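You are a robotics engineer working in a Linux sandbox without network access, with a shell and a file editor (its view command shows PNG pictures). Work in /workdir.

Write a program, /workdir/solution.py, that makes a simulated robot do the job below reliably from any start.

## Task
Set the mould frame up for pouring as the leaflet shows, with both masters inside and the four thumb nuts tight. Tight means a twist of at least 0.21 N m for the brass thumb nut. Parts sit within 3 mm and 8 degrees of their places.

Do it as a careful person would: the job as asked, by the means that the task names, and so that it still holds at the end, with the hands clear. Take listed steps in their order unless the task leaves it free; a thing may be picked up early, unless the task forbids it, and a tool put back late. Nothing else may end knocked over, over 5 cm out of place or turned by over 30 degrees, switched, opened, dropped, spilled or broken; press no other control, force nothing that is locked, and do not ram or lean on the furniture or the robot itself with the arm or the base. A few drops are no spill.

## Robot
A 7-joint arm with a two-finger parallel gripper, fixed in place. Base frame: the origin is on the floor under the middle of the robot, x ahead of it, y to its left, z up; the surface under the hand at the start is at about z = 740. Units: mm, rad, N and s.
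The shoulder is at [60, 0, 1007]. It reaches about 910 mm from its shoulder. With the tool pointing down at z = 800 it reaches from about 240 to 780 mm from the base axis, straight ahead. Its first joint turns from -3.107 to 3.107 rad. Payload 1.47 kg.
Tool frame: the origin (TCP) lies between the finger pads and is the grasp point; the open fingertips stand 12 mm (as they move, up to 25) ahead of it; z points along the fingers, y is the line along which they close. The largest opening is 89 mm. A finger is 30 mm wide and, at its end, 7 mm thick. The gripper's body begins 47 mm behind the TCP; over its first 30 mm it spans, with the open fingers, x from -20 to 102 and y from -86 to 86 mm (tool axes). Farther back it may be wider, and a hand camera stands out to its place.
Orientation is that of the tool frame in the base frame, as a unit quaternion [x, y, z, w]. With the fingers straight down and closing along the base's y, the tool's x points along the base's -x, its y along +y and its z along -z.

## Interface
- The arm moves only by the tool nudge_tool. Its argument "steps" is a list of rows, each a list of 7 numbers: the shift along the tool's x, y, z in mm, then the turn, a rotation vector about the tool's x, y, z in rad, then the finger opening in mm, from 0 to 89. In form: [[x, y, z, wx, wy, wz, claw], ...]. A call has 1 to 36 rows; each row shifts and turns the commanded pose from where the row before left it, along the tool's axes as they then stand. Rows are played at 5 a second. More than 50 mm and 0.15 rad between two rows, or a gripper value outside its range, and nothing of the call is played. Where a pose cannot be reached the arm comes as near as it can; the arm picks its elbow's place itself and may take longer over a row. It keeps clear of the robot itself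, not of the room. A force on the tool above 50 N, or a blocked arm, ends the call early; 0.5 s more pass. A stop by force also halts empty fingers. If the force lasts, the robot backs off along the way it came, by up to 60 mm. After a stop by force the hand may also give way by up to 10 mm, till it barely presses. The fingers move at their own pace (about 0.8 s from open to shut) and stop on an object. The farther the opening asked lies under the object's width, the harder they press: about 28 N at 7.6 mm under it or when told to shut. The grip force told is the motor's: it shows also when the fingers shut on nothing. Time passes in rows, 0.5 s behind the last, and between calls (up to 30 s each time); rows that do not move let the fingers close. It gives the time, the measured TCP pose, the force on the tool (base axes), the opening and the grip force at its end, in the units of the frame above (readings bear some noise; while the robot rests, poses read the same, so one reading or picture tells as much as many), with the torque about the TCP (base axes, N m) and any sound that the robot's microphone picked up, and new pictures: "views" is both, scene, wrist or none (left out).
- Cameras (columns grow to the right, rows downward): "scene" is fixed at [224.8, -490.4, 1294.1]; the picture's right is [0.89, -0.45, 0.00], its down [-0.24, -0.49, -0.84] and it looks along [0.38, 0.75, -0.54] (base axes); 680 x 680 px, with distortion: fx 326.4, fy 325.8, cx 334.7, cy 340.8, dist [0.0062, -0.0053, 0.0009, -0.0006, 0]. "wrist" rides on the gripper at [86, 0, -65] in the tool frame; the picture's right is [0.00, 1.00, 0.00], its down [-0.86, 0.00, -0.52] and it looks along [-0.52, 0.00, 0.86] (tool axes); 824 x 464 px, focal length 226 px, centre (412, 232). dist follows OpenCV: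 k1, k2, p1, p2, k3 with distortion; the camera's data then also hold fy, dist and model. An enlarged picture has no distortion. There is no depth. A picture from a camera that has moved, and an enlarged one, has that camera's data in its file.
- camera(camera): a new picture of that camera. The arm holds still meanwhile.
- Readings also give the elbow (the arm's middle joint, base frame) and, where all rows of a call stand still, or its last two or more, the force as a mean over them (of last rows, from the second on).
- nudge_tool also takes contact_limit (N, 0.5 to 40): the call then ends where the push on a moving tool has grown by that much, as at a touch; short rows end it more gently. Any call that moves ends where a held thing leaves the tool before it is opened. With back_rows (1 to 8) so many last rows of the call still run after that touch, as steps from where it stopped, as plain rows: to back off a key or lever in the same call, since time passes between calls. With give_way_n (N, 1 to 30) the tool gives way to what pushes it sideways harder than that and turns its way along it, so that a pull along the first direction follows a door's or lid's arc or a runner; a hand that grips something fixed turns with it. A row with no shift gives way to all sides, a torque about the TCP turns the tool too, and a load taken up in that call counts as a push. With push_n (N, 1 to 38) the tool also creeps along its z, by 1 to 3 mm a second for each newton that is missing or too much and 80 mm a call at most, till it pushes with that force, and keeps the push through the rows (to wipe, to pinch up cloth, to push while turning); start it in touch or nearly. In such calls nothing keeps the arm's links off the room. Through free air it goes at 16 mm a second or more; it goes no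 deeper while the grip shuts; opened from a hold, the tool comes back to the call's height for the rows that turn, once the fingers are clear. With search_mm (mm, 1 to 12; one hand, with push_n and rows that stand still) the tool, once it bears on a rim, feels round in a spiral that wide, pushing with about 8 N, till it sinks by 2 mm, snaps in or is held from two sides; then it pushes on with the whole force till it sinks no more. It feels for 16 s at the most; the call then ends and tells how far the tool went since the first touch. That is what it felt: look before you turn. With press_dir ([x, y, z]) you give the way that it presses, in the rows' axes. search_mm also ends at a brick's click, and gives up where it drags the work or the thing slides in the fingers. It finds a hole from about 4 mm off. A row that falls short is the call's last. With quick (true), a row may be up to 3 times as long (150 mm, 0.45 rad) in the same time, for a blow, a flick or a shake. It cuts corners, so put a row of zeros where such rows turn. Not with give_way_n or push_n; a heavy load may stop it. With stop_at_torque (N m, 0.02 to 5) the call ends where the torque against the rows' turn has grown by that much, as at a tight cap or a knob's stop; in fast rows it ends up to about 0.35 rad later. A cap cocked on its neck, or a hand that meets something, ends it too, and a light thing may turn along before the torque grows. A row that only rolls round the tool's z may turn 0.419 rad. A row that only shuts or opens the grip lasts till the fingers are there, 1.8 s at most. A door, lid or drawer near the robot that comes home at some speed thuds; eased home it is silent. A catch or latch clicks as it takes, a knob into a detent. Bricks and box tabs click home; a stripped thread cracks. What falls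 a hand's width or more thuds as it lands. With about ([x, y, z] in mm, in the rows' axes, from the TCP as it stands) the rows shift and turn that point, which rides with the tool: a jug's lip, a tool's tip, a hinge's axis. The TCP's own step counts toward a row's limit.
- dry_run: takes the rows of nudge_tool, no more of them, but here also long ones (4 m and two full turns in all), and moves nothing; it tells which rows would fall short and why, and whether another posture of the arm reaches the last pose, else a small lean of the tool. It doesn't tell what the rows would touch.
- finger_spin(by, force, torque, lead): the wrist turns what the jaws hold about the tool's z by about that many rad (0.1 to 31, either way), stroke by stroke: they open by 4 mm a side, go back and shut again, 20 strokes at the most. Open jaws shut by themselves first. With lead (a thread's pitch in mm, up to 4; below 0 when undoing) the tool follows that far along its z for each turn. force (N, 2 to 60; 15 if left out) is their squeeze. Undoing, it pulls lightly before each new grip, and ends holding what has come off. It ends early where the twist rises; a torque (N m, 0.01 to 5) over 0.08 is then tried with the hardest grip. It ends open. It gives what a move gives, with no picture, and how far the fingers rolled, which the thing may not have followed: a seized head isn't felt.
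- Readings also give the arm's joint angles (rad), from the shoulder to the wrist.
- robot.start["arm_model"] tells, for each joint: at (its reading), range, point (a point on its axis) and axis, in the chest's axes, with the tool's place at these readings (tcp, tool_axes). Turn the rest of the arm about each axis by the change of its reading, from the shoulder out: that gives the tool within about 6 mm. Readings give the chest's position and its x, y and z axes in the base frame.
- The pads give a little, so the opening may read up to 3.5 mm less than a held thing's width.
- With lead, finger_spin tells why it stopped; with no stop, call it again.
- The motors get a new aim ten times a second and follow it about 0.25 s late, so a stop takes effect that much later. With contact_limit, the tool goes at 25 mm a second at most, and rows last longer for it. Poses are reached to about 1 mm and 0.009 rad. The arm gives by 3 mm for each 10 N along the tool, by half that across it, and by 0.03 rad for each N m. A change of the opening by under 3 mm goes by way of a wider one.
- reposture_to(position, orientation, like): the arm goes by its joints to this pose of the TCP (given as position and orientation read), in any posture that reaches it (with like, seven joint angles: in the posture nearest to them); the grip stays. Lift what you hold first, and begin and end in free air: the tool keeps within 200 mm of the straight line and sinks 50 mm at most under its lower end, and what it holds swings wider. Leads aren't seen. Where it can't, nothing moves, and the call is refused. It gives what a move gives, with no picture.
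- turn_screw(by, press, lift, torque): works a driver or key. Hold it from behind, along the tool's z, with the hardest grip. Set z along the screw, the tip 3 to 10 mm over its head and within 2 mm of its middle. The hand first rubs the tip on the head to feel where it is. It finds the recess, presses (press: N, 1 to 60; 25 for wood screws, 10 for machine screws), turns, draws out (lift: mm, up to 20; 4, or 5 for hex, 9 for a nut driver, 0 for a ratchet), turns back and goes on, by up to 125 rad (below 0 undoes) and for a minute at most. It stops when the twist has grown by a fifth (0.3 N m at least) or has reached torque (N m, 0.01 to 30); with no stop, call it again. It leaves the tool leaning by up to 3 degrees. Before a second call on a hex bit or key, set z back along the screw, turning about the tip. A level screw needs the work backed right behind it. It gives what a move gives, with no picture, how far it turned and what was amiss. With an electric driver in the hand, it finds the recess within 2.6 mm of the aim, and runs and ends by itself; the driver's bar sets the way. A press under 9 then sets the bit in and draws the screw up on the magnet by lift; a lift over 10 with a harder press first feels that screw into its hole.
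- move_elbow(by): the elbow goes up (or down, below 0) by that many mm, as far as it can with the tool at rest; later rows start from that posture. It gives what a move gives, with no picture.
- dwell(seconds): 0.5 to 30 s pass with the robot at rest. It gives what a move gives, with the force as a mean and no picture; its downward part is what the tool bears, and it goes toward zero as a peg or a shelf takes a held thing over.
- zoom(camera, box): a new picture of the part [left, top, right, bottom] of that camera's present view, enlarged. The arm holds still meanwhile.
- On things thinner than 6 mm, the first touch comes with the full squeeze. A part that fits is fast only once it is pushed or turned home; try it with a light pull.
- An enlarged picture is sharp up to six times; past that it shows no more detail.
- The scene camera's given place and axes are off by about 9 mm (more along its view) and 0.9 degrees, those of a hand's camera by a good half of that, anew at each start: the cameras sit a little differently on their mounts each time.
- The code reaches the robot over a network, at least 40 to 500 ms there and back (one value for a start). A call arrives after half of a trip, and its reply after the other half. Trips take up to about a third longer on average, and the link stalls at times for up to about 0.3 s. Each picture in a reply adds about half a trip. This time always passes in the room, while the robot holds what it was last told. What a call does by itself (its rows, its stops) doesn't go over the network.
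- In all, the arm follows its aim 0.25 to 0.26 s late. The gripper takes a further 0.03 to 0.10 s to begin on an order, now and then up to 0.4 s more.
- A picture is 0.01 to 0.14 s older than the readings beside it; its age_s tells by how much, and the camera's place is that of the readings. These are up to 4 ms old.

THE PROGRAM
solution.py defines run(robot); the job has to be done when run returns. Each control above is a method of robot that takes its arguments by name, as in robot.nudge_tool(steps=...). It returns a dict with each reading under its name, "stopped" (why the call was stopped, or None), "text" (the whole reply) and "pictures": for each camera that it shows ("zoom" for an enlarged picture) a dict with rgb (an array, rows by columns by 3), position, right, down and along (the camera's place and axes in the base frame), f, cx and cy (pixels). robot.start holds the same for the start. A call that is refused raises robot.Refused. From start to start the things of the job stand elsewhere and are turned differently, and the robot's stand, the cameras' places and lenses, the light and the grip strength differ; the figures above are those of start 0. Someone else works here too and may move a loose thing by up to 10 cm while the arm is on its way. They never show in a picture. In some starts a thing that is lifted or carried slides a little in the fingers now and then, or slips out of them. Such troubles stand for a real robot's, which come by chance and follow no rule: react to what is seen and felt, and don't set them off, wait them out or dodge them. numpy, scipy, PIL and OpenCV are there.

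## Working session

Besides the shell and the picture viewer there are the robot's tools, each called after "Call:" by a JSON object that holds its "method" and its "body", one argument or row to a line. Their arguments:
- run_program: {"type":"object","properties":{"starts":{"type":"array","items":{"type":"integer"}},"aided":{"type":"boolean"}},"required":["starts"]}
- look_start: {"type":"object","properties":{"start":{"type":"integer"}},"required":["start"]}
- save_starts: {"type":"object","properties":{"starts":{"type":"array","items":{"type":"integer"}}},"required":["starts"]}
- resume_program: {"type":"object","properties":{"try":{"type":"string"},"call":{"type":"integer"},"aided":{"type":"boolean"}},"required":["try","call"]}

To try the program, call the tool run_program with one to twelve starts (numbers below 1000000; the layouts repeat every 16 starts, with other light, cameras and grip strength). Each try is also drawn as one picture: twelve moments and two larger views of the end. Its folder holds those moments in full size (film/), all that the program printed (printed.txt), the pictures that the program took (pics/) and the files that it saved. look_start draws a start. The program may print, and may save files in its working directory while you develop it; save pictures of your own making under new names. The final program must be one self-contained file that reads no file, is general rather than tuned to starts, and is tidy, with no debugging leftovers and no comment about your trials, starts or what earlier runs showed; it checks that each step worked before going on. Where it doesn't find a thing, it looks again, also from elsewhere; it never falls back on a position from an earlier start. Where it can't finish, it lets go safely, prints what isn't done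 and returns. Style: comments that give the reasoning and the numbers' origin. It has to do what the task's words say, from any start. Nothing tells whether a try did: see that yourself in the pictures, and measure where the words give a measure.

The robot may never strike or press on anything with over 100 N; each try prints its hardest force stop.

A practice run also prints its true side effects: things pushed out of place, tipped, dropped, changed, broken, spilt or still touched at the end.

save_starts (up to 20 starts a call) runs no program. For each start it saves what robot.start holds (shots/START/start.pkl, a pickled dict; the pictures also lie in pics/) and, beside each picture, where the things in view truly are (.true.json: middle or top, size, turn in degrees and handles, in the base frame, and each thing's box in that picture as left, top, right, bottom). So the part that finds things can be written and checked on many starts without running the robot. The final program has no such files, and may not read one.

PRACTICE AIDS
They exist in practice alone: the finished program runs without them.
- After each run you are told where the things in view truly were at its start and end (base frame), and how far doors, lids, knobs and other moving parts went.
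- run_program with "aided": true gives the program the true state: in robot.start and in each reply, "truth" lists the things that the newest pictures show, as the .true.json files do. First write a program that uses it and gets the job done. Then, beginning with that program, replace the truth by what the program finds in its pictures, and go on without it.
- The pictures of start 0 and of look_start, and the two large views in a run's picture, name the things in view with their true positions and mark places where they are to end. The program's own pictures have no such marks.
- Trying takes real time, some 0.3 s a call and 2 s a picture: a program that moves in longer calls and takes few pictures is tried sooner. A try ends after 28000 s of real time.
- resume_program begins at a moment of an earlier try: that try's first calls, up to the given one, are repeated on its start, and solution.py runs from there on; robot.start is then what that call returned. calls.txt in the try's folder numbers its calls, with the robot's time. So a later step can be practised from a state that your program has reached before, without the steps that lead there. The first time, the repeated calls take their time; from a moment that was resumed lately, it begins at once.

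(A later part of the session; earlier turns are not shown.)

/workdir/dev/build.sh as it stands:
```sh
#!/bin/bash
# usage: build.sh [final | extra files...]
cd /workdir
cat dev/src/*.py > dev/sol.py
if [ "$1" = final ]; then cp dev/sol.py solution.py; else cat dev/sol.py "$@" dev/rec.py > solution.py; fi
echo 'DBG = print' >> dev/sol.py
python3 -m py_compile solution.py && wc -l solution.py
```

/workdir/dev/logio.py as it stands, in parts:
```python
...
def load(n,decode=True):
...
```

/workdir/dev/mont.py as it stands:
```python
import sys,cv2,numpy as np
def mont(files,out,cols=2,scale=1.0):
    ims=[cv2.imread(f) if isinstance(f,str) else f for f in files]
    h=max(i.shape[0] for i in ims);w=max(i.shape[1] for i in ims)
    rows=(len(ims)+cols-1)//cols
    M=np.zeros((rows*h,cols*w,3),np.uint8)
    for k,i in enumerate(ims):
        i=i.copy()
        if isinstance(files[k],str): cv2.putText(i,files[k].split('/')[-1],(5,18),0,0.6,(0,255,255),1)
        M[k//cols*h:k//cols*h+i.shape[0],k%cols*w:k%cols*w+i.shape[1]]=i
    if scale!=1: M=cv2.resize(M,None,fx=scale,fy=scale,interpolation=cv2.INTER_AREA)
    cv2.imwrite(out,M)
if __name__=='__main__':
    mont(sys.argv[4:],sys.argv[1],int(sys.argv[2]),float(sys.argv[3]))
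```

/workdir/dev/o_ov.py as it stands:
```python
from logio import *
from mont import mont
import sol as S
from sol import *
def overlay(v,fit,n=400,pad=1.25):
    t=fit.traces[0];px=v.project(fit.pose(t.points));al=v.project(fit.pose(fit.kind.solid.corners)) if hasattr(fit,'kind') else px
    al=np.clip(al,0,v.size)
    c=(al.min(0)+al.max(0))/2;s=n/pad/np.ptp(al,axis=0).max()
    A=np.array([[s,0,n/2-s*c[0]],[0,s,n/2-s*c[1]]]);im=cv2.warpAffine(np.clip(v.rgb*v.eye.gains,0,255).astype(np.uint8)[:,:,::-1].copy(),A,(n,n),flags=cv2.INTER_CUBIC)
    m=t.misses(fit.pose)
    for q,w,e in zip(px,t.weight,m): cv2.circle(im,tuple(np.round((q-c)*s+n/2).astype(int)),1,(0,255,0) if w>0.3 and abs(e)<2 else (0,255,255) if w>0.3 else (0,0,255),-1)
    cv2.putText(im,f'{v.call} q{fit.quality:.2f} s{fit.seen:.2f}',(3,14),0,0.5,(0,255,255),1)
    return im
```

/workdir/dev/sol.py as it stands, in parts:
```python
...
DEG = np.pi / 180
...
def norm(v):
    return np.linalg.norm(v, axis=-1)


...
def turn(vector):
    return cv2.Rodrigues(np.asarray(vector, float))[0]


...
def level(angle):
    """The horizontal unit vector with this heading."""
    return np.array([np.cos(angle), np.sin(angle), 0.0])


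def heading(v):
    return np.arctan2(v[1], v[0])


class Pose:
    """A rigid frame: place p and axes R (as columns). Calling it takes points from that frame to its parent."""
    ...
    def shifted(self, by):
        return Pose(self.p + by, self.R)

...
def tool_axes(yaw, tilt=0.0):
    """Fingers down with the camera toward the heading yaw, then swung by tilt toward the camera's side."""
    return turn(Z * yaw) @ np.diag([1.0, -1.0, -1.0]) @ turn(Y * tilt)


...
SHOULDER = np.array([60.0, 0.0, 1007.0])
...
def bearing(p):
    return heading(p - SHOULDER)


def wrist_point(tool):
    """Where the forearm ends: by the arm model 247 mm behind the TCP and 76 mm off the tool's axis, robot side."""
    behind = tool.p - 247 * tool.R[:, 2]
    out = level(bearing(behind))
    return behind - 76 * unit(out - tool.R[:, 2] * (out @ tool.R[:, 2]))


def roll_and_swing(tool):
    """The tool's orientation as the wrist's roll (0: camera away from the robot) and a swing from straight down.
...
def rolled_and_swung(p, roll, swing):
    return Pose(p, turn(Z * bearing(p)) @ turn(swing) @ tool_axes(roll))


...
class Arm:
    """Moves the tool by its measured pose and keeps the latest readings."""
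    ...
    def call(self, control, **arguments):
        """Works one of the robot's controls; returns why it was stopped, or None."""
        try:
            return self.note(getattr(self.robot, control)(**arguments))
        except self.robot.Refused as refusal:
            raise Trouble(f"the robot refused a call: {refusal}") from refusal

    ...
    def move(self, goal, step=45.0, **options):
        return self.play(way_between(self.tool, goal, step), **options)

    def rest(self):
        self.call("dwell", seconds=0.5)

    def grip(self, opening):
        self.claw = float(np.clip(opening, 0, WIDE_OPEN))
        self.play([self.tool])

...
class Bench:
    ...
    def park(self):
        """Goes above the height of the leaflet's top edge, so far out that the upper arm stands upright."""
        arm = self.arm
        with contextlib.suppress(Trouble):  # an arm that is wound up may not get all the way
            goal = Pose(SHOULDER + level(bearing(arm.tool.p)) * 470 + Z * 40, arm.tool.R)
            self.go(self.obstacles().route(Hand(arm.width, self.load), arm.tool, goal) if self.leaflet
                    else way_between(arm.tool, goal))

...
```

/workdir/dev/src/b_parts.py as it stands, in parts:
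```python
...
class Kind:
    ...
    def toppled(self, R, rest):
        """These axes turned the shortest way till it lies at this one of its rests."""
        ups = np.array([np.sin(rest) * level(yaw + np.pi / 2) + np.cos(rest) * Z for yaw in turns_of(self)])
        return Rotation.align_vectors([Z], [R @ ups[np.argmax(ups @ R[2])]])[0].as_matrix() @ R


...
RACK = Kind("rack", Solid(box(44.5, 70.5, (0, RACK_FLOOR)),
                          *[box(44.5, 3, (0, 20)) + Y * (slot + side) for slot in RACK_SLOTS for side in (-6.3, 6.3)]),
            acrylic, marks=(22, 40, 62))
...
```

```bash
cd /workdir
awk '$1>=740' runs/029_start9/out.txt | grep -v -E 'likely|  fit |lead' | sed 's/  */ /g' | cut -c1-130; cd dev; OMP_NUM_THREADS=1 python3 o_exam.py 29_1:568 29_9:597,740 29_12:746; python3 - <<'E'
from logio import *
L=load('29_9',False)
for i in (740,773):
    print([t for t in L[i][2]['truth'] if 'long' in t['name']][:2] if isinstance(L[i][2].get('truth'),list) else str(L[i][2].get('truth'))[:600])
E
```

```text
 740 examined long wall [449. 196. 740.] (array([478. , 193.1, 761.9]), 90, 0.93, 0.91)
 740 state 11 t 1046.2
 745 long wall [435. 234. 760.] seen [-0.2 0.4 0. ] 0.64 0.98 tilt 54 34 gap 6.1
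 749 width 59.1 [0.2 0.2 0.3] [ 0.7 -0.4 0.2] 21.4
 751 relax [2.367, -0.618, -2.0, 1.934, -0.03, 1.21, 1.143]
 755 relaxed [2.173, -0.175, -1.73, 1.765, 0.01, 1.421, 1.208] None
 758 hold [-0.48 -0.15 -0. ] [-0.51 -0.16 -0. ] 8.0 0.8 0.78 
 761 set down 0 [592.2 48. 739.7] [ 0.6 -0.2 -0.4] True
 763 relax [1.67, -0.644, -1.67, 2.44, -2.431, 0.45, 1.894]
 769 relaxed [0.208, -0.038, -0.11, 1.855, -0.014, 1.323, 0.014] None
 773 long wall [589. 77. 799.] seen [1.7 0.1 0. ] 0.01 1.0 tilt 54 36 gap 25.0
 773 TROUBLE the long wall is not where it was | 19.4
 790 survey lacks ['long wall'] 10
 806 survey lacks ['long wall'] 10
 819 examined long wall [566. 42. 740.] (array([563.6, 45.9, 749.5]), 90, 0.83, 1.0)
 819 state 11 t 1161.8
 823 long wall [622. 52. 742.] seen [-0.4 0.4 0. ] 0.97 0.77 tilt 20 63 gap 3.9
 827 width 59.0 [ 0.3 -0.3 0.2] [ 0.7 -0.5 2.1] 21.5
 829 relax [1.78, 0.944, -1.553, 2.611, 2.653, 0.733, -1.848]
 834 relaxed [1.738, 0.255, -1.787, 1.85, 0.26, 1.347, -0.218] None
 837 hold [-0.52 0.31 0.12] [-0.88 0.3 0.47] 5.0 0.94 0.93 
 840 set down 0 [591.4 47.8 740.5] [-0.3 0. 0.4] True
 847 long wall [589. 78. 799.] seen [-1.3 -0.1 0. ] 0.01 1.0 tilt 54 36 gap 25.0
 847 TROUBLE the long wall is not where it was | 19.3
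 847 GAVE UP long wall the long wall is not where it was
Stopped: the long wall is not where it was.
Not fitted: toadstool master, long wall, long wall, top plate, thumb nut, thumb nut, thumb nut, thumb nut, funnel.
29_1 568 toadstool master (array([359.9, 357.2, 780.5]), 113, 0.28, 1.0) 5 s
29_9 597 short wall (array([537.7, 171.9, 819.1]), 136, 0.17, 0.72) 5 s
29_9 740 long wall (array([478. , 193.1, 762. ]), 90, 0.93, 0.91) 6 s
29_12 746 thumb nut (array([404.3, 458.3, 841.4]), 124, 0.31, 1.0) 6 s
[{'name': 'long acrylic wall', 'centre': [478.0, 193.0, 762.0], 'size': [118.0, 5.0, 59.0], 'yaw': -44.0, 'tilt': 90, 'foot_top_z': [757.0, 767.0]}, {'name': 'long acrylic wall', 'centre': [577.0, 206.0, 778.0], 'size': [118.0, 5.0, 59.0], 'yaw': -45.0, 'tilt': 0, 'foot_top_z': [748.0, 807.0]}]
[{'name': 'long acrylic wall', 'centre': [563.0, 46.0, 750.0], 'size': [118.0, 5.0, 59.0], 'yaw': -174.0, 'tilt': 90, 'foot_top_z': [740.0, 760.0]}, {'name': 'long acrylic wall', 'centre': [577.0, 206.0, 778.0], 'size': [118.0, 5.0, 59.0], 'yaw': -45.0, 'tilt': 0, 'foot_top_z': [748.0, 807.0]}]
```

View /tmp/m.png

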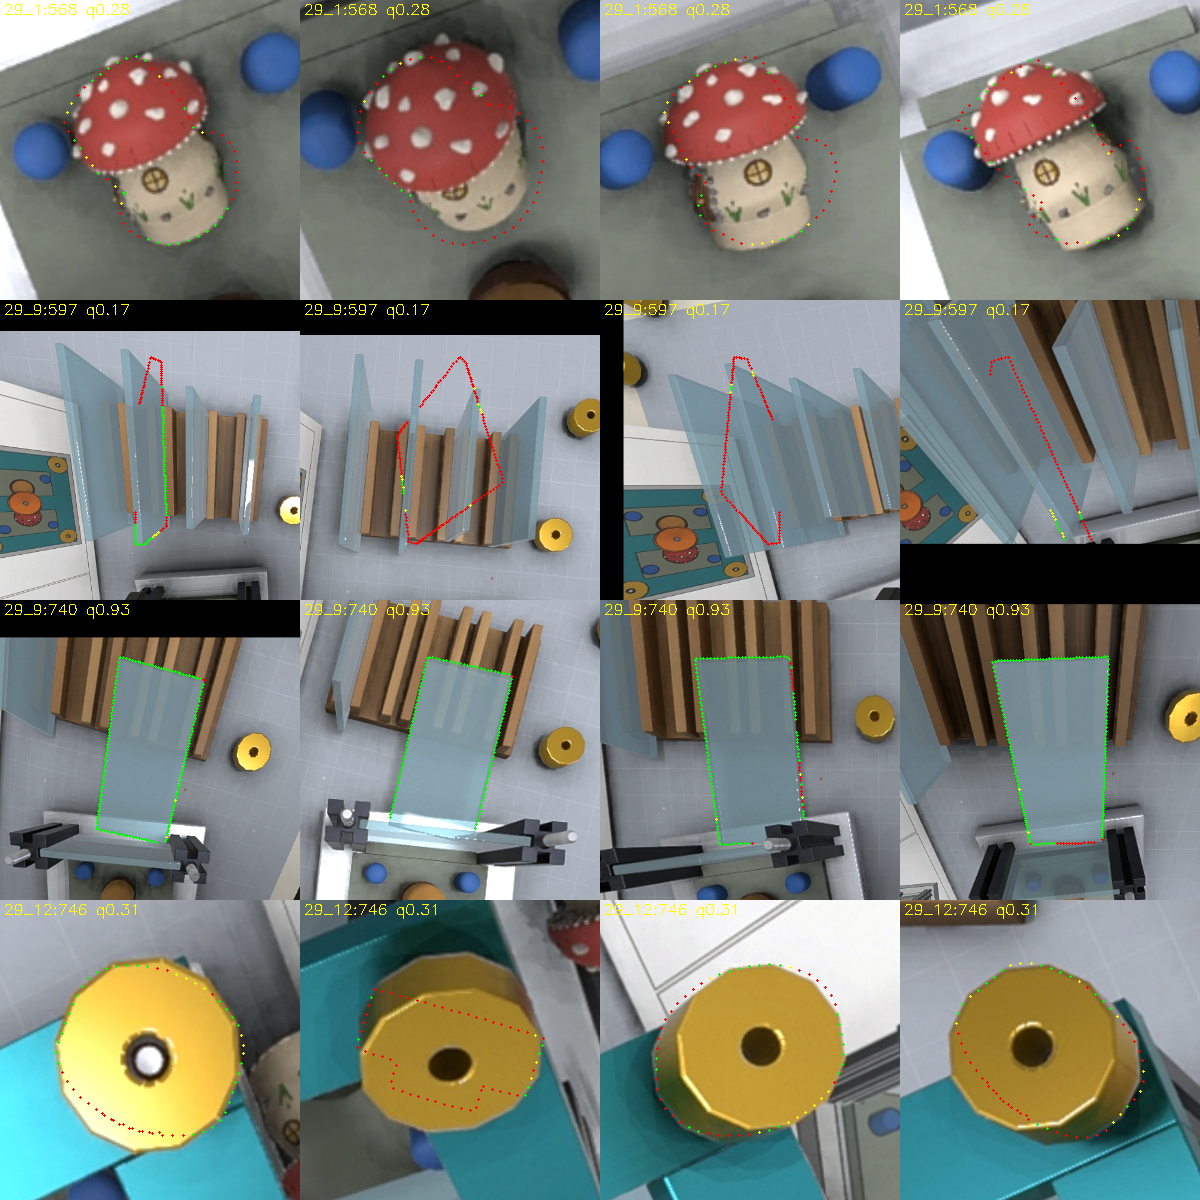

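```bash
cd /workdir
cd dev; OMP_NUM_THREADS=1 python3 - <<'E'
from o_ov import *
for run,a,b in (('29_1',440,470),('29_9',741,772),('29_9',820,840)):
    L=load(run,False);print(run); last=None
    for i in range(a,b+1):
        n,kw,r=L[i]
        if n in('nudge_tool','move_elbow','reposture_to'):
            j=np.array(r['joint angles'])
            if last is not None and abs(j-last).max()<0.25 and n=='nudge_tool': continue
            last=j
            t=Pose(r['position'],Rot.from_quat(r['orientation']).as_matrix());ro,sw=roll_and_swing(t)
            print(i,n[:6],len(kw.get('steps',[])),'r',round(norm((t.p-SHOULDER)[:2])),'z',round(t.p[2]),'roll',round(ro/DEG),'sw',(sw[:2]/DEG).round(),j.round(1),*[l[45:130] for l in r['text'].split('\n') if 'short' in l])
E
```

```text
29_1
440 nudge_ 5 r 498 z 889 roll -150 sw [  8. -14.] [ 0.5  0.1 -0.4  2.3  0.3  0.6  2.3]
441 nudge_ 3 r 493 z 893 roll -151 sw [ 25. -25.] [ 0.4  0.  -0.4  2.4  1.   0.6  1.7]
442 nudge_ 4 r 493 z 808 roll -151 sw [ 25. -25.] [ 0.4  0.2 -0.4  2.3  1.4  0.5  1.3]
450 nudge_ 5 r 491 z 900 roll -148 sw [ 26. -24.] [ 0.4  0.  -0.4  2.4  1.   0.6  1.7]
451 nudge_ 21 r 464 z 889 roll 0 sw [ -0. -62.] [-0.7 -0.2  0.9  2.6  3.1  0.5 -2.9]
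454 nudge_ 6 r 465 z 783 roll 0 sw [ -0. -62.] [-1.2 -1.6  2.   2.7  3.1  0.9 -1.4]
456 nudge_ 5 r 465 z 888 roll 0 sw [ -0. -62.] [-1.1 -1.5  1.6  2.8  2.6  0.9 -1.3]
457 nudge_ 4 r 469 z 1048 roll 0 sw [ -0. -62.] [-1.1 -1.4  1.1  2.7  2.   1.  -1.1]
458 nudge_ 3 r 471 z 1048 roll 0 sw [ -0. -41.] [-1.3 -1.3  1.   2.4  1.5  1.2 -0.9]
459 nudge_ 3 r 471 z 1048 roll 0 sw [ -0. -21.] [-1.5 -1.1  1.   2.1  1.1  1.5 -0.8]
460 nudge_ 3 r 471 z 1048 roll 0 sw [ 0. -0.] [-1.7 -1.   1.2  1.8  0.9  1.7 -0.7]
461 move_e 0 r 470 z 1048 roll 0 sw [ 0. -0.] [-1.3 -0.2  1.4  1.8  0.2  1.4 -0.2]
462 repost 0 r 470 z 1048 roll 0 sw [ 0. -0.] [-0.  -0.   0.2  1.8  0.   1.3 -0. ]
463 nudge_ 8 r 464 z 890 roll 0 sw [  0. -62.] [ 0.5  0.3 -0.3  2.9 -0.1 -1.1  0.1]
466 nudge_ 6 r 463 z 781 roll 0 sw [ -0. -62.] [ 0.4  0.8 -0.2  2.7 -0.  -1.4  0.2]
470 nudge_ 5 r 463 z 883 roll 0 sw [  0. -62.] [ 0.4  0.3 -0.3  2.9 -0.1 -1.1  0.1]
29_9
741 move_e 0 r 440 z 909 roll -71 sw [13.  5.] [ 2.2 -0.2 -1.8  2.2  0.   1.   1.2]
742 nudge_ 3 r 461 z 885 roll -68 sw [32. 13.] [ 2.4 -0.6 -2.   1.9 -0.   1.2  1.2]
752 nudge_ 4 r 470 z 1047 roll -68 sw [32. 13.] [ 2.3 -0.5 -1.9  1.6  0.1  1.6  1.2]
754 nudge_ 2 r 470 z 1047 roll -68 sw [10.  4.] [ 2.2 -0.2 -1.7  1.8  0.   1.4  1.2]
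755 move_e 0 r 470 z 1047 roll -68 sw [10.  4.] [ 2.2 -0.2 -1.7  1.8  0.   1.4  1.2]
756 nudge_ 11 r 514 z 923 roll 0 sw [  0. -54.] [ 1.5 -0.6 -1.5  2.4 -2.3  0.4  1.9]
759 nudge_ 6 r 515 z 815 roll 0 sw [ -0. -54.] [ 1.8 -0.8 -1.9  2.4 -2.7  0.6  2. ]
764 nudge_ 4 r 466 z 1046 roll 0 sw [  0. -53.] [ 0.8 -0.7 -0.8  2.6 -1.4  0.3  1.1]
765 nudge_ 3 r 468 z 1046 roll 0 sw [  0. -36.] [ 1.1 -0.7 -0.8  2.4 -0.9  0.7  0.6]
766 nudge_ 3 r 468 z 1046 roll 0 sw [  0. -18.] [ 1.3 -0.5 -1.   2.2 -0.6  1.1  0.4]
767 nudge_ 3 r 468 z 1047 roll 0 sw [-0.  0.] [ 1.6 -0.3 -1.4  1.8 -0.3  1.4  0.2]
768 move_e 0 r 468 z 1047 roll 0 sw [-0. -0.] [ 1.5 -0.2 -1.3  1.9 -0.2  1.3  0.2]
769 repost 0 r 469 z 1046 roll 0 sw [-1.  0.] [ 0.2 -0.  -0.1  1.9 -0.   1.3  0. ]
770 nudge_ 12 r 536 z 891 roll -87 sw [36.  2.] [-0.   0.4 -0.2  1.8  0.7  1.3  0.9]
29_9
820 nudge_ 13 r 496 z 882 roll 1 sw [  1. -63.] [ 1.7  0.1 -1.6  2.5  3.1  0.5 -3. ]
821 nudge_ 4 r 496 z 789 roll 1 sw [  1. -63.] [ 1.2  0.6 -1.   2.6  3.1  0.8 -2.5]
824 nudge_ 5 r 496 z 768 roll 1 sw [  1. -62.] [ 1.5  1.1 -1.1  2.5  3.1  0.9 -2. ]
829 nudge_ 5 r 497 z 890 roll 1 sw [  1. -62.] [ 1.8  0.9 -1.6  2.6  2.7  0.7 -1.8]
830 nudge_ 4 r 469 z 1046 roll 1 sw [  1. -62.] [ 2.2  0.9 -2.2  2.6  2.   0.5 -1.4]
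831 nudge_ 3 r 470 z 1046 roll 1 sw [  1. -41.] [ 2.2  0.8 -2.2  2.5  1.2  0.7 -0.8]
832 nudge_ 3 r 470 z 1047 roll 1 sw [  0. -20.] [ 1.9  0.7 -2.1  2.2  0.8  1.1 -0.6]
833 nudge_ 3 r 470 z 1047 roll 1 sw [ 0. -0.] [ 1.6  0.5 -1.8  1.8  0.5  1.4 -0.4]
834 move_e 0 r 470 z 1047 roll 1 sw [ 0. -0.] [ 1.7  0.3 -1.8  1.8  0.3  1.3 -0.2]
835 nudge_ 4 r 551 z 933 roll 0 sw [-0. 21.] [ 0.6  0.8 -0.9  1.2  0.5  1.8 -0.3]
839 nudge_ 3 r 550 z 815 roll 0 sw [-0. 20.] [ 0.7  0.9 -0.9  1.4  0.6  1.5 -0.4]
```

```bash
cd /workdir/dev
cat > t_tmp.py <<'E'

def run(robot):
    arm=Arm(robot); arm.claw=50
    def show(t): print(t, arm.tool.p.round(), np.round(arm.reply['joint angles'],2), arm.reply['t'], arm.width, arm.reply['stopped'])
    def rep(goal, like):
        try: arm.call('reposture_to', position=goal.p.tolist(), orientation=Rotation.from_matrix(goal.R).as_quat().tolist(), like=[float(a) for a in like]); show('ok')
        except Trouble as t: print(t)
    show('start'); b=bearing(arm.tool.p); roll=roll_and_swing(arm.tool)[0]; p=arm.tool.p
    rep(arm.tool,[b,0,0,1.8,0,1.4,-roll])
    rep(rolled_and_swung(p,roll,0*Y),[b,0,0,1.84,0,1.33,-roll])
    rep(rolled_and_swung(p,0,-Y*68*DEG),[b,-0.3,0,2.9,0,-0.55,0])
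    rep(rolled_and_swung(p,0,0*Y),[b,0,0,1.84,0,1.33,0])
    rep(rolled_and_swung(p,0,-Y*68*DEG),[b,-0.3,0,2.9,0,-0.55,0])
    arm.move(Pose(SHOULDER+level(b-0.5)*520-Z*60, tool_axes(b-0.5+0.5,58*DEG))); show('askew')
    arm.move(rolled_and_swung(p,0,-Y*68*DEG)); show('back')
    rep(rolled_and_swung(p,2,0*Y),[b,0,0,1.84,0,1.33,-2])
E
./build.sh dev/t_state.py dev/t_tmp.py; OMP_NUM_THREADS=1 python3 - <<'E'
from o_ov import *
def wrist_angles(tool):
    wrist = wrist_point(tool) - SHOULDER
    far = norm(wrist)
    pitch = np.arcsin(wrist[2]/far) - np.arccos(min((far**2 + 351**2 - 298**2)/(702*far),1)) - 12.75*DEG
    R = (turn(Z*heading(wrist)) @ turn(Y*(np.pi/2 - pitch))).T @ tool.R * (-1,-1,1)
    s=np.sign(R[0,2])
    return heading(s*R[:,2]), s*np.arccos(R[2,2]), heading(s*R[2]*(-1,1,1)), R[0,2]
E=[]
for run in ('29_1','29_9','29_14','28_34','28_35','26_17'):
    for i,(n,kw,r) in enumerate(load(run,False)):
        if n=='nudge_tool':
            t=Pose(r['position'],Rot.from_quat(r['orientation']).as_matrix()); j=np.array(r['joint angles']); a=wrist_angles(t)
            E.append([*a,*j[4:],-roll_and_swing(t)[0],norm(roll_and_swing(t)[1])])
E=np.array(E); print(len(E))
for lo,hi in((-1,-.22),(-.22,.22),(.22,.35),(.35,.5),(.5,1)):
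    for sl in (0,1):
        m=(E[:,3]>lo)&(E[:,3]<=hi)&((E[:,8]>0.3)==sl)
        if m.any(): print(lo,hi,sl,m.sum(),'err p50',np.percentile(abs(E[m,:3]-E[m,4:7]),50,axis=0),'p90',np.percentile(abs(E[m,:3]-E[m,4:7]),90,axis=0),'roll err',np.percentile(abs(E[m,7]-E[m,6]),[50,90]))
E
```

```text
2050 solution.py
3033
-1 -0.22 1 96 err p50 [0.33 0.02 0.5 ] p90 [2.87 1.67 2.42] roll err [0.4  1.97]
-0.22 0.22 0 6 err p50 [1.21 0.02 0.97] p90 [1.23 0.05 0.98] roll err [0.33 0.65]
-0.22 0.22 1 212 err p50 [0.98 0.27 0.82] p90 [2.45 0.51 2.5 ] roll err [0.72 1.01]
0.22 0.35 0 4 err p50 [0.59 0.06 0.41] p90 [1.06 0.06 0.8 ] roll err [0.48 0.62]
0.22 0.35 1 96 err p50 [0.41 0.09 0.33] p90 [0.69 0.15 0.53] roll err [0.58 0.82]
0.35 0.5 0 142 err p50 [0.03 0.   0.02] p90 [0.16 0.01 0.11] roll err [0.02 0.16]
0.35 0.5 1 21 err p50 [0.17 0.02 0.13] p90 [0.49 0.08 0.37] roll err [0.3  0.87]
0.5 1 0 2228 err p50 [0.07 0.   0.05] p90 [0.29 0.03 0.21] roll err [0.06 0.27]
0.5 1 1 228 err p50 [0.13 0.03 0.11] p90 [0.59 0.14 0.44] roll err [0.4  0.77]
```

Call:
{"method": "resume_program", "body": {
  "try": "029_start9",
  "call": 755
}}

```text
start 9: the program ran to its end; ended at 1080 s after 10 calls; force stops 0; side effects: frame toadstool on the floor; frame wall is still touched; picture: runs/030_start9/film.png
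truly, at the start (base frame, mm): mould frame base middle [382.0, 281.0, 788.0], turned -36.0 degrees; toadstool master middle [396.0, 80.0, 762.0], turned 82.0 degrees; acorn master middle [568.0, 50.0, 762.0], turned -42.0 degrees; blue register key middle [277.0, 209.0, 751.0], turned -138.0 degrees; blue register key middle [511.0, -20.0, 751.0], turned -92.0 degrees; blue register key middle [298.0, 147.0, 751.0], turned -66.0 degrees; blue register key middle [431.0, 45.0, 751.0], turned -172.0 degrees; slotted corner post middle [107.0, 391.0, 770.0], turned 21.0 degrees; slotted corner post middle [117.0, 474.0, 770.0], turned -143.0 degrees; slotted corner post middle [141.0, 363.0, 770.0], turned -29.0 degrees; slotted corner post middle [346.0, 633.0, 770.0], turned 103.0 degrees; short acrylic wall middle [498.0, 128.0, 778.0], turned -45.0 degrees; short acrylic wall middle [524.0, 154.0, 778.0], turned -45.0 degrees; long acrylic wall middle [550.0, 180.0, 778.0], turned -45.0 degrees; long acrylic wall middle [576.0, 206.0, 778.0], turned -45.0 degrees; teal top plate middle [241.0, 425.0, 758.0], turned -36.0 degrees
truly, at the end (base frame, mm): mould frame base middle [382.0, 281.0, 788.0], turned -36.0 degrees; acorn master middle [401.0, 266.0, 779.0], turned 153.0 degrees; blue register key middle [367.0, 329.0, 768.0], turned -95.0 degrees; blue register key middle [432.0, 281.0, 768.0], turned 12.0 degrees; blue register key middle [332.0, 280.0, 768.0], turned -82.0 degrees; blue register key middle [396.0, 232.0, 768.0], turned -49.0 degrees; slotted corner post middle [359.0, 360.0, 787.0], turned -36.0 degrees; slotted corner post middle [404.0, 202.0, 787.0], turned -124.0 degrees; slotted corner post middle [300.0, 279.0, 787.0], turned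 -126.0 degrees; slotted corner post middle [464.0, 283.0, 787.0], turned 54.0 degrees; short acrylic wall middle [330.0, 319.0, 787.0], turned 54.0 degrees; short acrylic wall middle [434.0, 242.0, 787.0], turned 53.0 degrees; long acrylic wall middle [504.0, 206.0, 1047.0], turned -157.0 degrees; long acrylic wall middle [577.0, 206.0, 778.0], turned -45.0 degrees; teal top plate middle [241.0, 425.0, 758.0], turned -36.0 degrees; orange pouring cone middle [63.0, 431.0, 765.0], turned 89.0 degrees
0 troubles
```

```bash
cd /workdir; cat runs/030*/out.txt | cut -c1-400
```

```text
start [ 487.  197. 1047.] [ 2.17 -0.18 -1.73  1.76  0.01  1.42  1.21] 1074.1 58.9 None
the robot refused a call: it found no way there; nothing moved
the robot refused a call: it found no way there; nothing moved
the robot refused a call: it found no way there; nothing moved
the robot refused a call: it found no way there; nothing moved
the robot refused a call: it found no way there; nothing moved
askew [579. -36. 948.] [ 2.26  0.09 -2.46  2.43  1.82  0.58 -2.18] 1078.4 58.9 None
back [ 486.  198. 1045.] [ 2.75  0.69 -2.24  2.58  2.34  0.31 -1.89] 1080.2 58.9 None
the robot refused a call: it found no way there; nothing moved
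```

```bash
cd /workdir/dev && cat > t_tmp.py <<'E'

def run(robot):
    arm=Arm(robot); arm.claw=50
    def show(t): print(t, arm.tool.p.round(), np.round(arm.reply['joint angles'],2), arm.reply['t'], arm.width, arm.reply['stopped'])
    def rep(goal, like):
        try: arm.call('reposture_to', position=goal.p.tolist(), orientation=Rotation.from_matrix(goal.R).as_quat().tolist(), like=[float(a) for a in like]); show('ok')
        except Trouble as t: print(t)
    show('start'); b=bearing(arm.tool.p); roll=roll_and_swing(arm.tool)[0]; p=arm.tool.p
    j=np.array(arm.reply['joint angles'])
    rep(arm.tool.shifted(20*Z),j)
    rep(arm.tool,j+(-0.5,0.1,0.5,0,0,0,0))
    rep(arm.tool,j+(-1.1,0.15,1.1,0,0,0,0))
    rep(arm.tool,[b,0,0,1.8,0,1.4,-roll])
    arm.grip(80); arm.rest(); print('opened')
    rep(rolled_and_swung(p,roll,0*Y),[b,0,0,1.84,0,1.33,-roll])
    rep(rolled_and_swung(p,0,-Y*68*DEG),[b,-0.3,0,2.9,0,-0.55,0])
    rep(rolled_and_swung(p,0,0*Y),[b,0,0,1.84,0,1.33,0])
    rep(rolled_and_swung(p,0,-Y*68*DEG),[b,-0.3,0,2.9,0,-0.55,0])
    arm.move(Pose(SHOULDER+level(b-0.5)*520-Z*60, tool_axes(b-0.5+0.5,58*DEG))); show('askew')
    arm.move(rolled_and_swung(p,0,-Y*68*DEG)); show('back')
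    rep(rolled_and_swung(p,2,0*Y),[b,0,0,1.84,0,1.33,-2])
E
./build.sh dev/t_state.py dev/t_tmp.py; python3 - <<'E'
import pickle
s=pickle.load(open('/workdir/shots/0/start.pkl','rb')); print(s['arm_model'])
E
```

```text
2055 solution.py
{'at': [0.9896, -0.67981, -0.42202, 2.45236, -0.26983, 1.33343, -2.42199], 'range': [[-3.05433, 3.05433], [-2.02458, 2.05949], [-3.05433, 3.05433], [-0.05236, 3.15905], [-3.05433, 3.05433], [-1.65806, 3.10669], [-3.05433, 3.05433]], 'point': [[60.0, 0.0, 0.0], [60.0, 0.0, 0.0], [-41.1, -153.9, 227.9], [-2.7, -134.6, 258.0], [274.7, 80.6, 249.9], [274.7, 80.6, 249.9], [332.0, 130.5, 152.9]], 'axis': [[0.0, 0.0, 1.0], [-0.8358, 0.549, 0.0], [-0.3451, -0.5254, 0.7777], [-0.5876, 0.7671, 0.2575], [0.7318, 0.6396, -0.2355], [-0.6584, 0.7527, -0.0016], [0.0008, -0.0014, -1.0]], 'slides': [False, False, False, False, False, False, False], 'tcp': [332.1, 130.3, 3.1], 'tool_axes': [[-1.0, 0.0009, -0.0008], [0.0009, 1.0, -0.0014], [0.0008, -0.0014, -1.0]]}
```

Call:
{"method": "resume_program", "body": {
  "try": "029_start9",
  "call": 755
}}

```text
start 9: the program ran to its end; ended at 1100 s after 15 calls; force stops 0; side effects: frame toadstool on the floor; picture: runs/031_start9/film.png
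truly, at the start (base frame, mm): mould frame base middle [382.0, 281.0, 788.0], turned -36.0 degrees; toadstool master middle [396.0, 80.0, 762.0], turned 82.0 degrees; acorn master middle [568.0, 50.0, 762.0], turned -42.0 degrees; blue register key middle [277.0, 209.0, 751.0], turned -138.0 degrees; blue register key middle [511.0, -20.0, 751.0], turned -92.0 degrees; blue register key middle [298.0, 147.0, 751.0], turned -66.0 degrees; blue register key middle [431.0, 45.0, 751.0], turned -172.0 degrees; slotted corner post middle [107.0, 391.0, 770.0], turned 21.0 degrees; slotted corner post middle [117.0, 474.0, 770.0], turned -143.0 degrees; slotted corner post middle [141.0, 363.0, 770.0], turned -29.0 degrees; slotted corner post middle [346.0, 633.0, 770.0], turned 103.0 degrees; short acrylic wall middle [498.0, 128.0, 778.0], turned -45.0 degrees; short acrylic wall middle [524.0, 154.0, 778.0], turned -45.0 degrees; long acrylic wall middle [550.0, 180.0, 778.0], turned -45.0 degrees; long acrylic wall middle [576.0, 206.0, 778.0], turned -45.0 degrees; teal top plate middle [241.0, 425.0, 758.0], turned -36.0 degrees
truly, at the end (base frame, mm): mould frame base middle [382.0, 281.0, 788.0], turned -36.0 degrees; acorn master middle [401.0, 266.0, 779.0], turned 153.0 degrees; blue register key middle [367.0, 329.0, 768.0], turned -95.0 degrees; blue register key middle [432.0, 281.0, 768.0], turned 12.0 degrees; blue register key middle [332.0, 280.0, 768.0], turned -82.0 degrees; blue register key middle [396.0, 232.0, 768.0], turned -49.0 degrees; slotted corner post middle [359.0, 360.0, 787.0], turned -36.0 degrees; slotted corner post middle [404.0, 202.0, 787.0], turned -124.0 degrees; slotted corner post middle [300.0, 279.0, 787.0], turned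 -126.0 degrees; slotted corner post middle [464.0, 283.0, 787.0], turned 54.0 degrees; short acrylic wall middle [330.0, 319.0, 787.0], turned 54.0 degrees; short acrylic wall middle [434.0, 242.0, 787.0], turned 53.0 degrees; long acrylic wall middle [530.0, 209.0, 762.0], turned -46.0 degrees; long acrylic wall middle [581.0, 208.0, 777.0], turned -46.0 degrees; teal top plate middle [241.0, 425.0, 758.0], turned -36.0 degrees; orange pouring cone middle [63.0, 431.0, 765.0], turned 89.0 degrees
0 troubles
```

```bash
cd /workdir; cat runs/031*/out.txt | cut -c1-400
```

```text
start [ 487.  197. 1047.] [ 2.17 -0.18 -1.73  1.76  0.01  1.42  1.21] 1074.1 58.9 None
ok [ 487.  196. 1067.] [ 2.16 -0.21 -1.69  1.7  -0.02  1.48  1.24] 1075.2 58.9 None
ok [ 487.  197. 1066.] [ 1.57  0.14 -1.31  1.7   0.3   1.52  0.98] 1076.8 58.9 None
ok [ 488.  197. 1067.] [ 0.98  0.05 -0.66  1.7   0.21  1.5   1.05] 1078.3 58.9 None
ok [ 488.  197. 1067.] [0.31 0.04 0.03 1.7  0.18 1.49 1.08] 1079.9 58.9 None
opened
ok [ 487.  196. 1047.] [ 0.36 -0.03  0.07  1.85  0.01  1.33  1.18] 1083.4 79.9 None
ok [ 487.  197. 1047.] [ 0.46 -0.35 -0.01  2.86  0.02 -0.55 -0.02] 1086.4 79.9 None
ok [ 488.  196. 1047.] [ 0.24 -0.03  0.18  1.84  0.    1.33 -0.  ] 1089.3 79.9 None
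ok [ 487.  197. 1047.] [ 0.47 -0.35 -0.03  2.86  0.02 -0.56 -0.03] 1092.3 79.9 None
askew [578. -34. 946.] [ 0.47  0.47 -1.06  2.33 -1.24 -1.13  0.78] 1094.9 79.9 None
back [ 488.  197. 1048.] [ 0.5  -0.35 -0.04  2.86  0.06 -0.55 -0.05] 1097.5 79.9 None
ok [ 487.  197. 1047.] [ 0.52 -0.03 -0.09  1.85 -0.01  1.33 -2.  ] 1100.5 79.9 None
```

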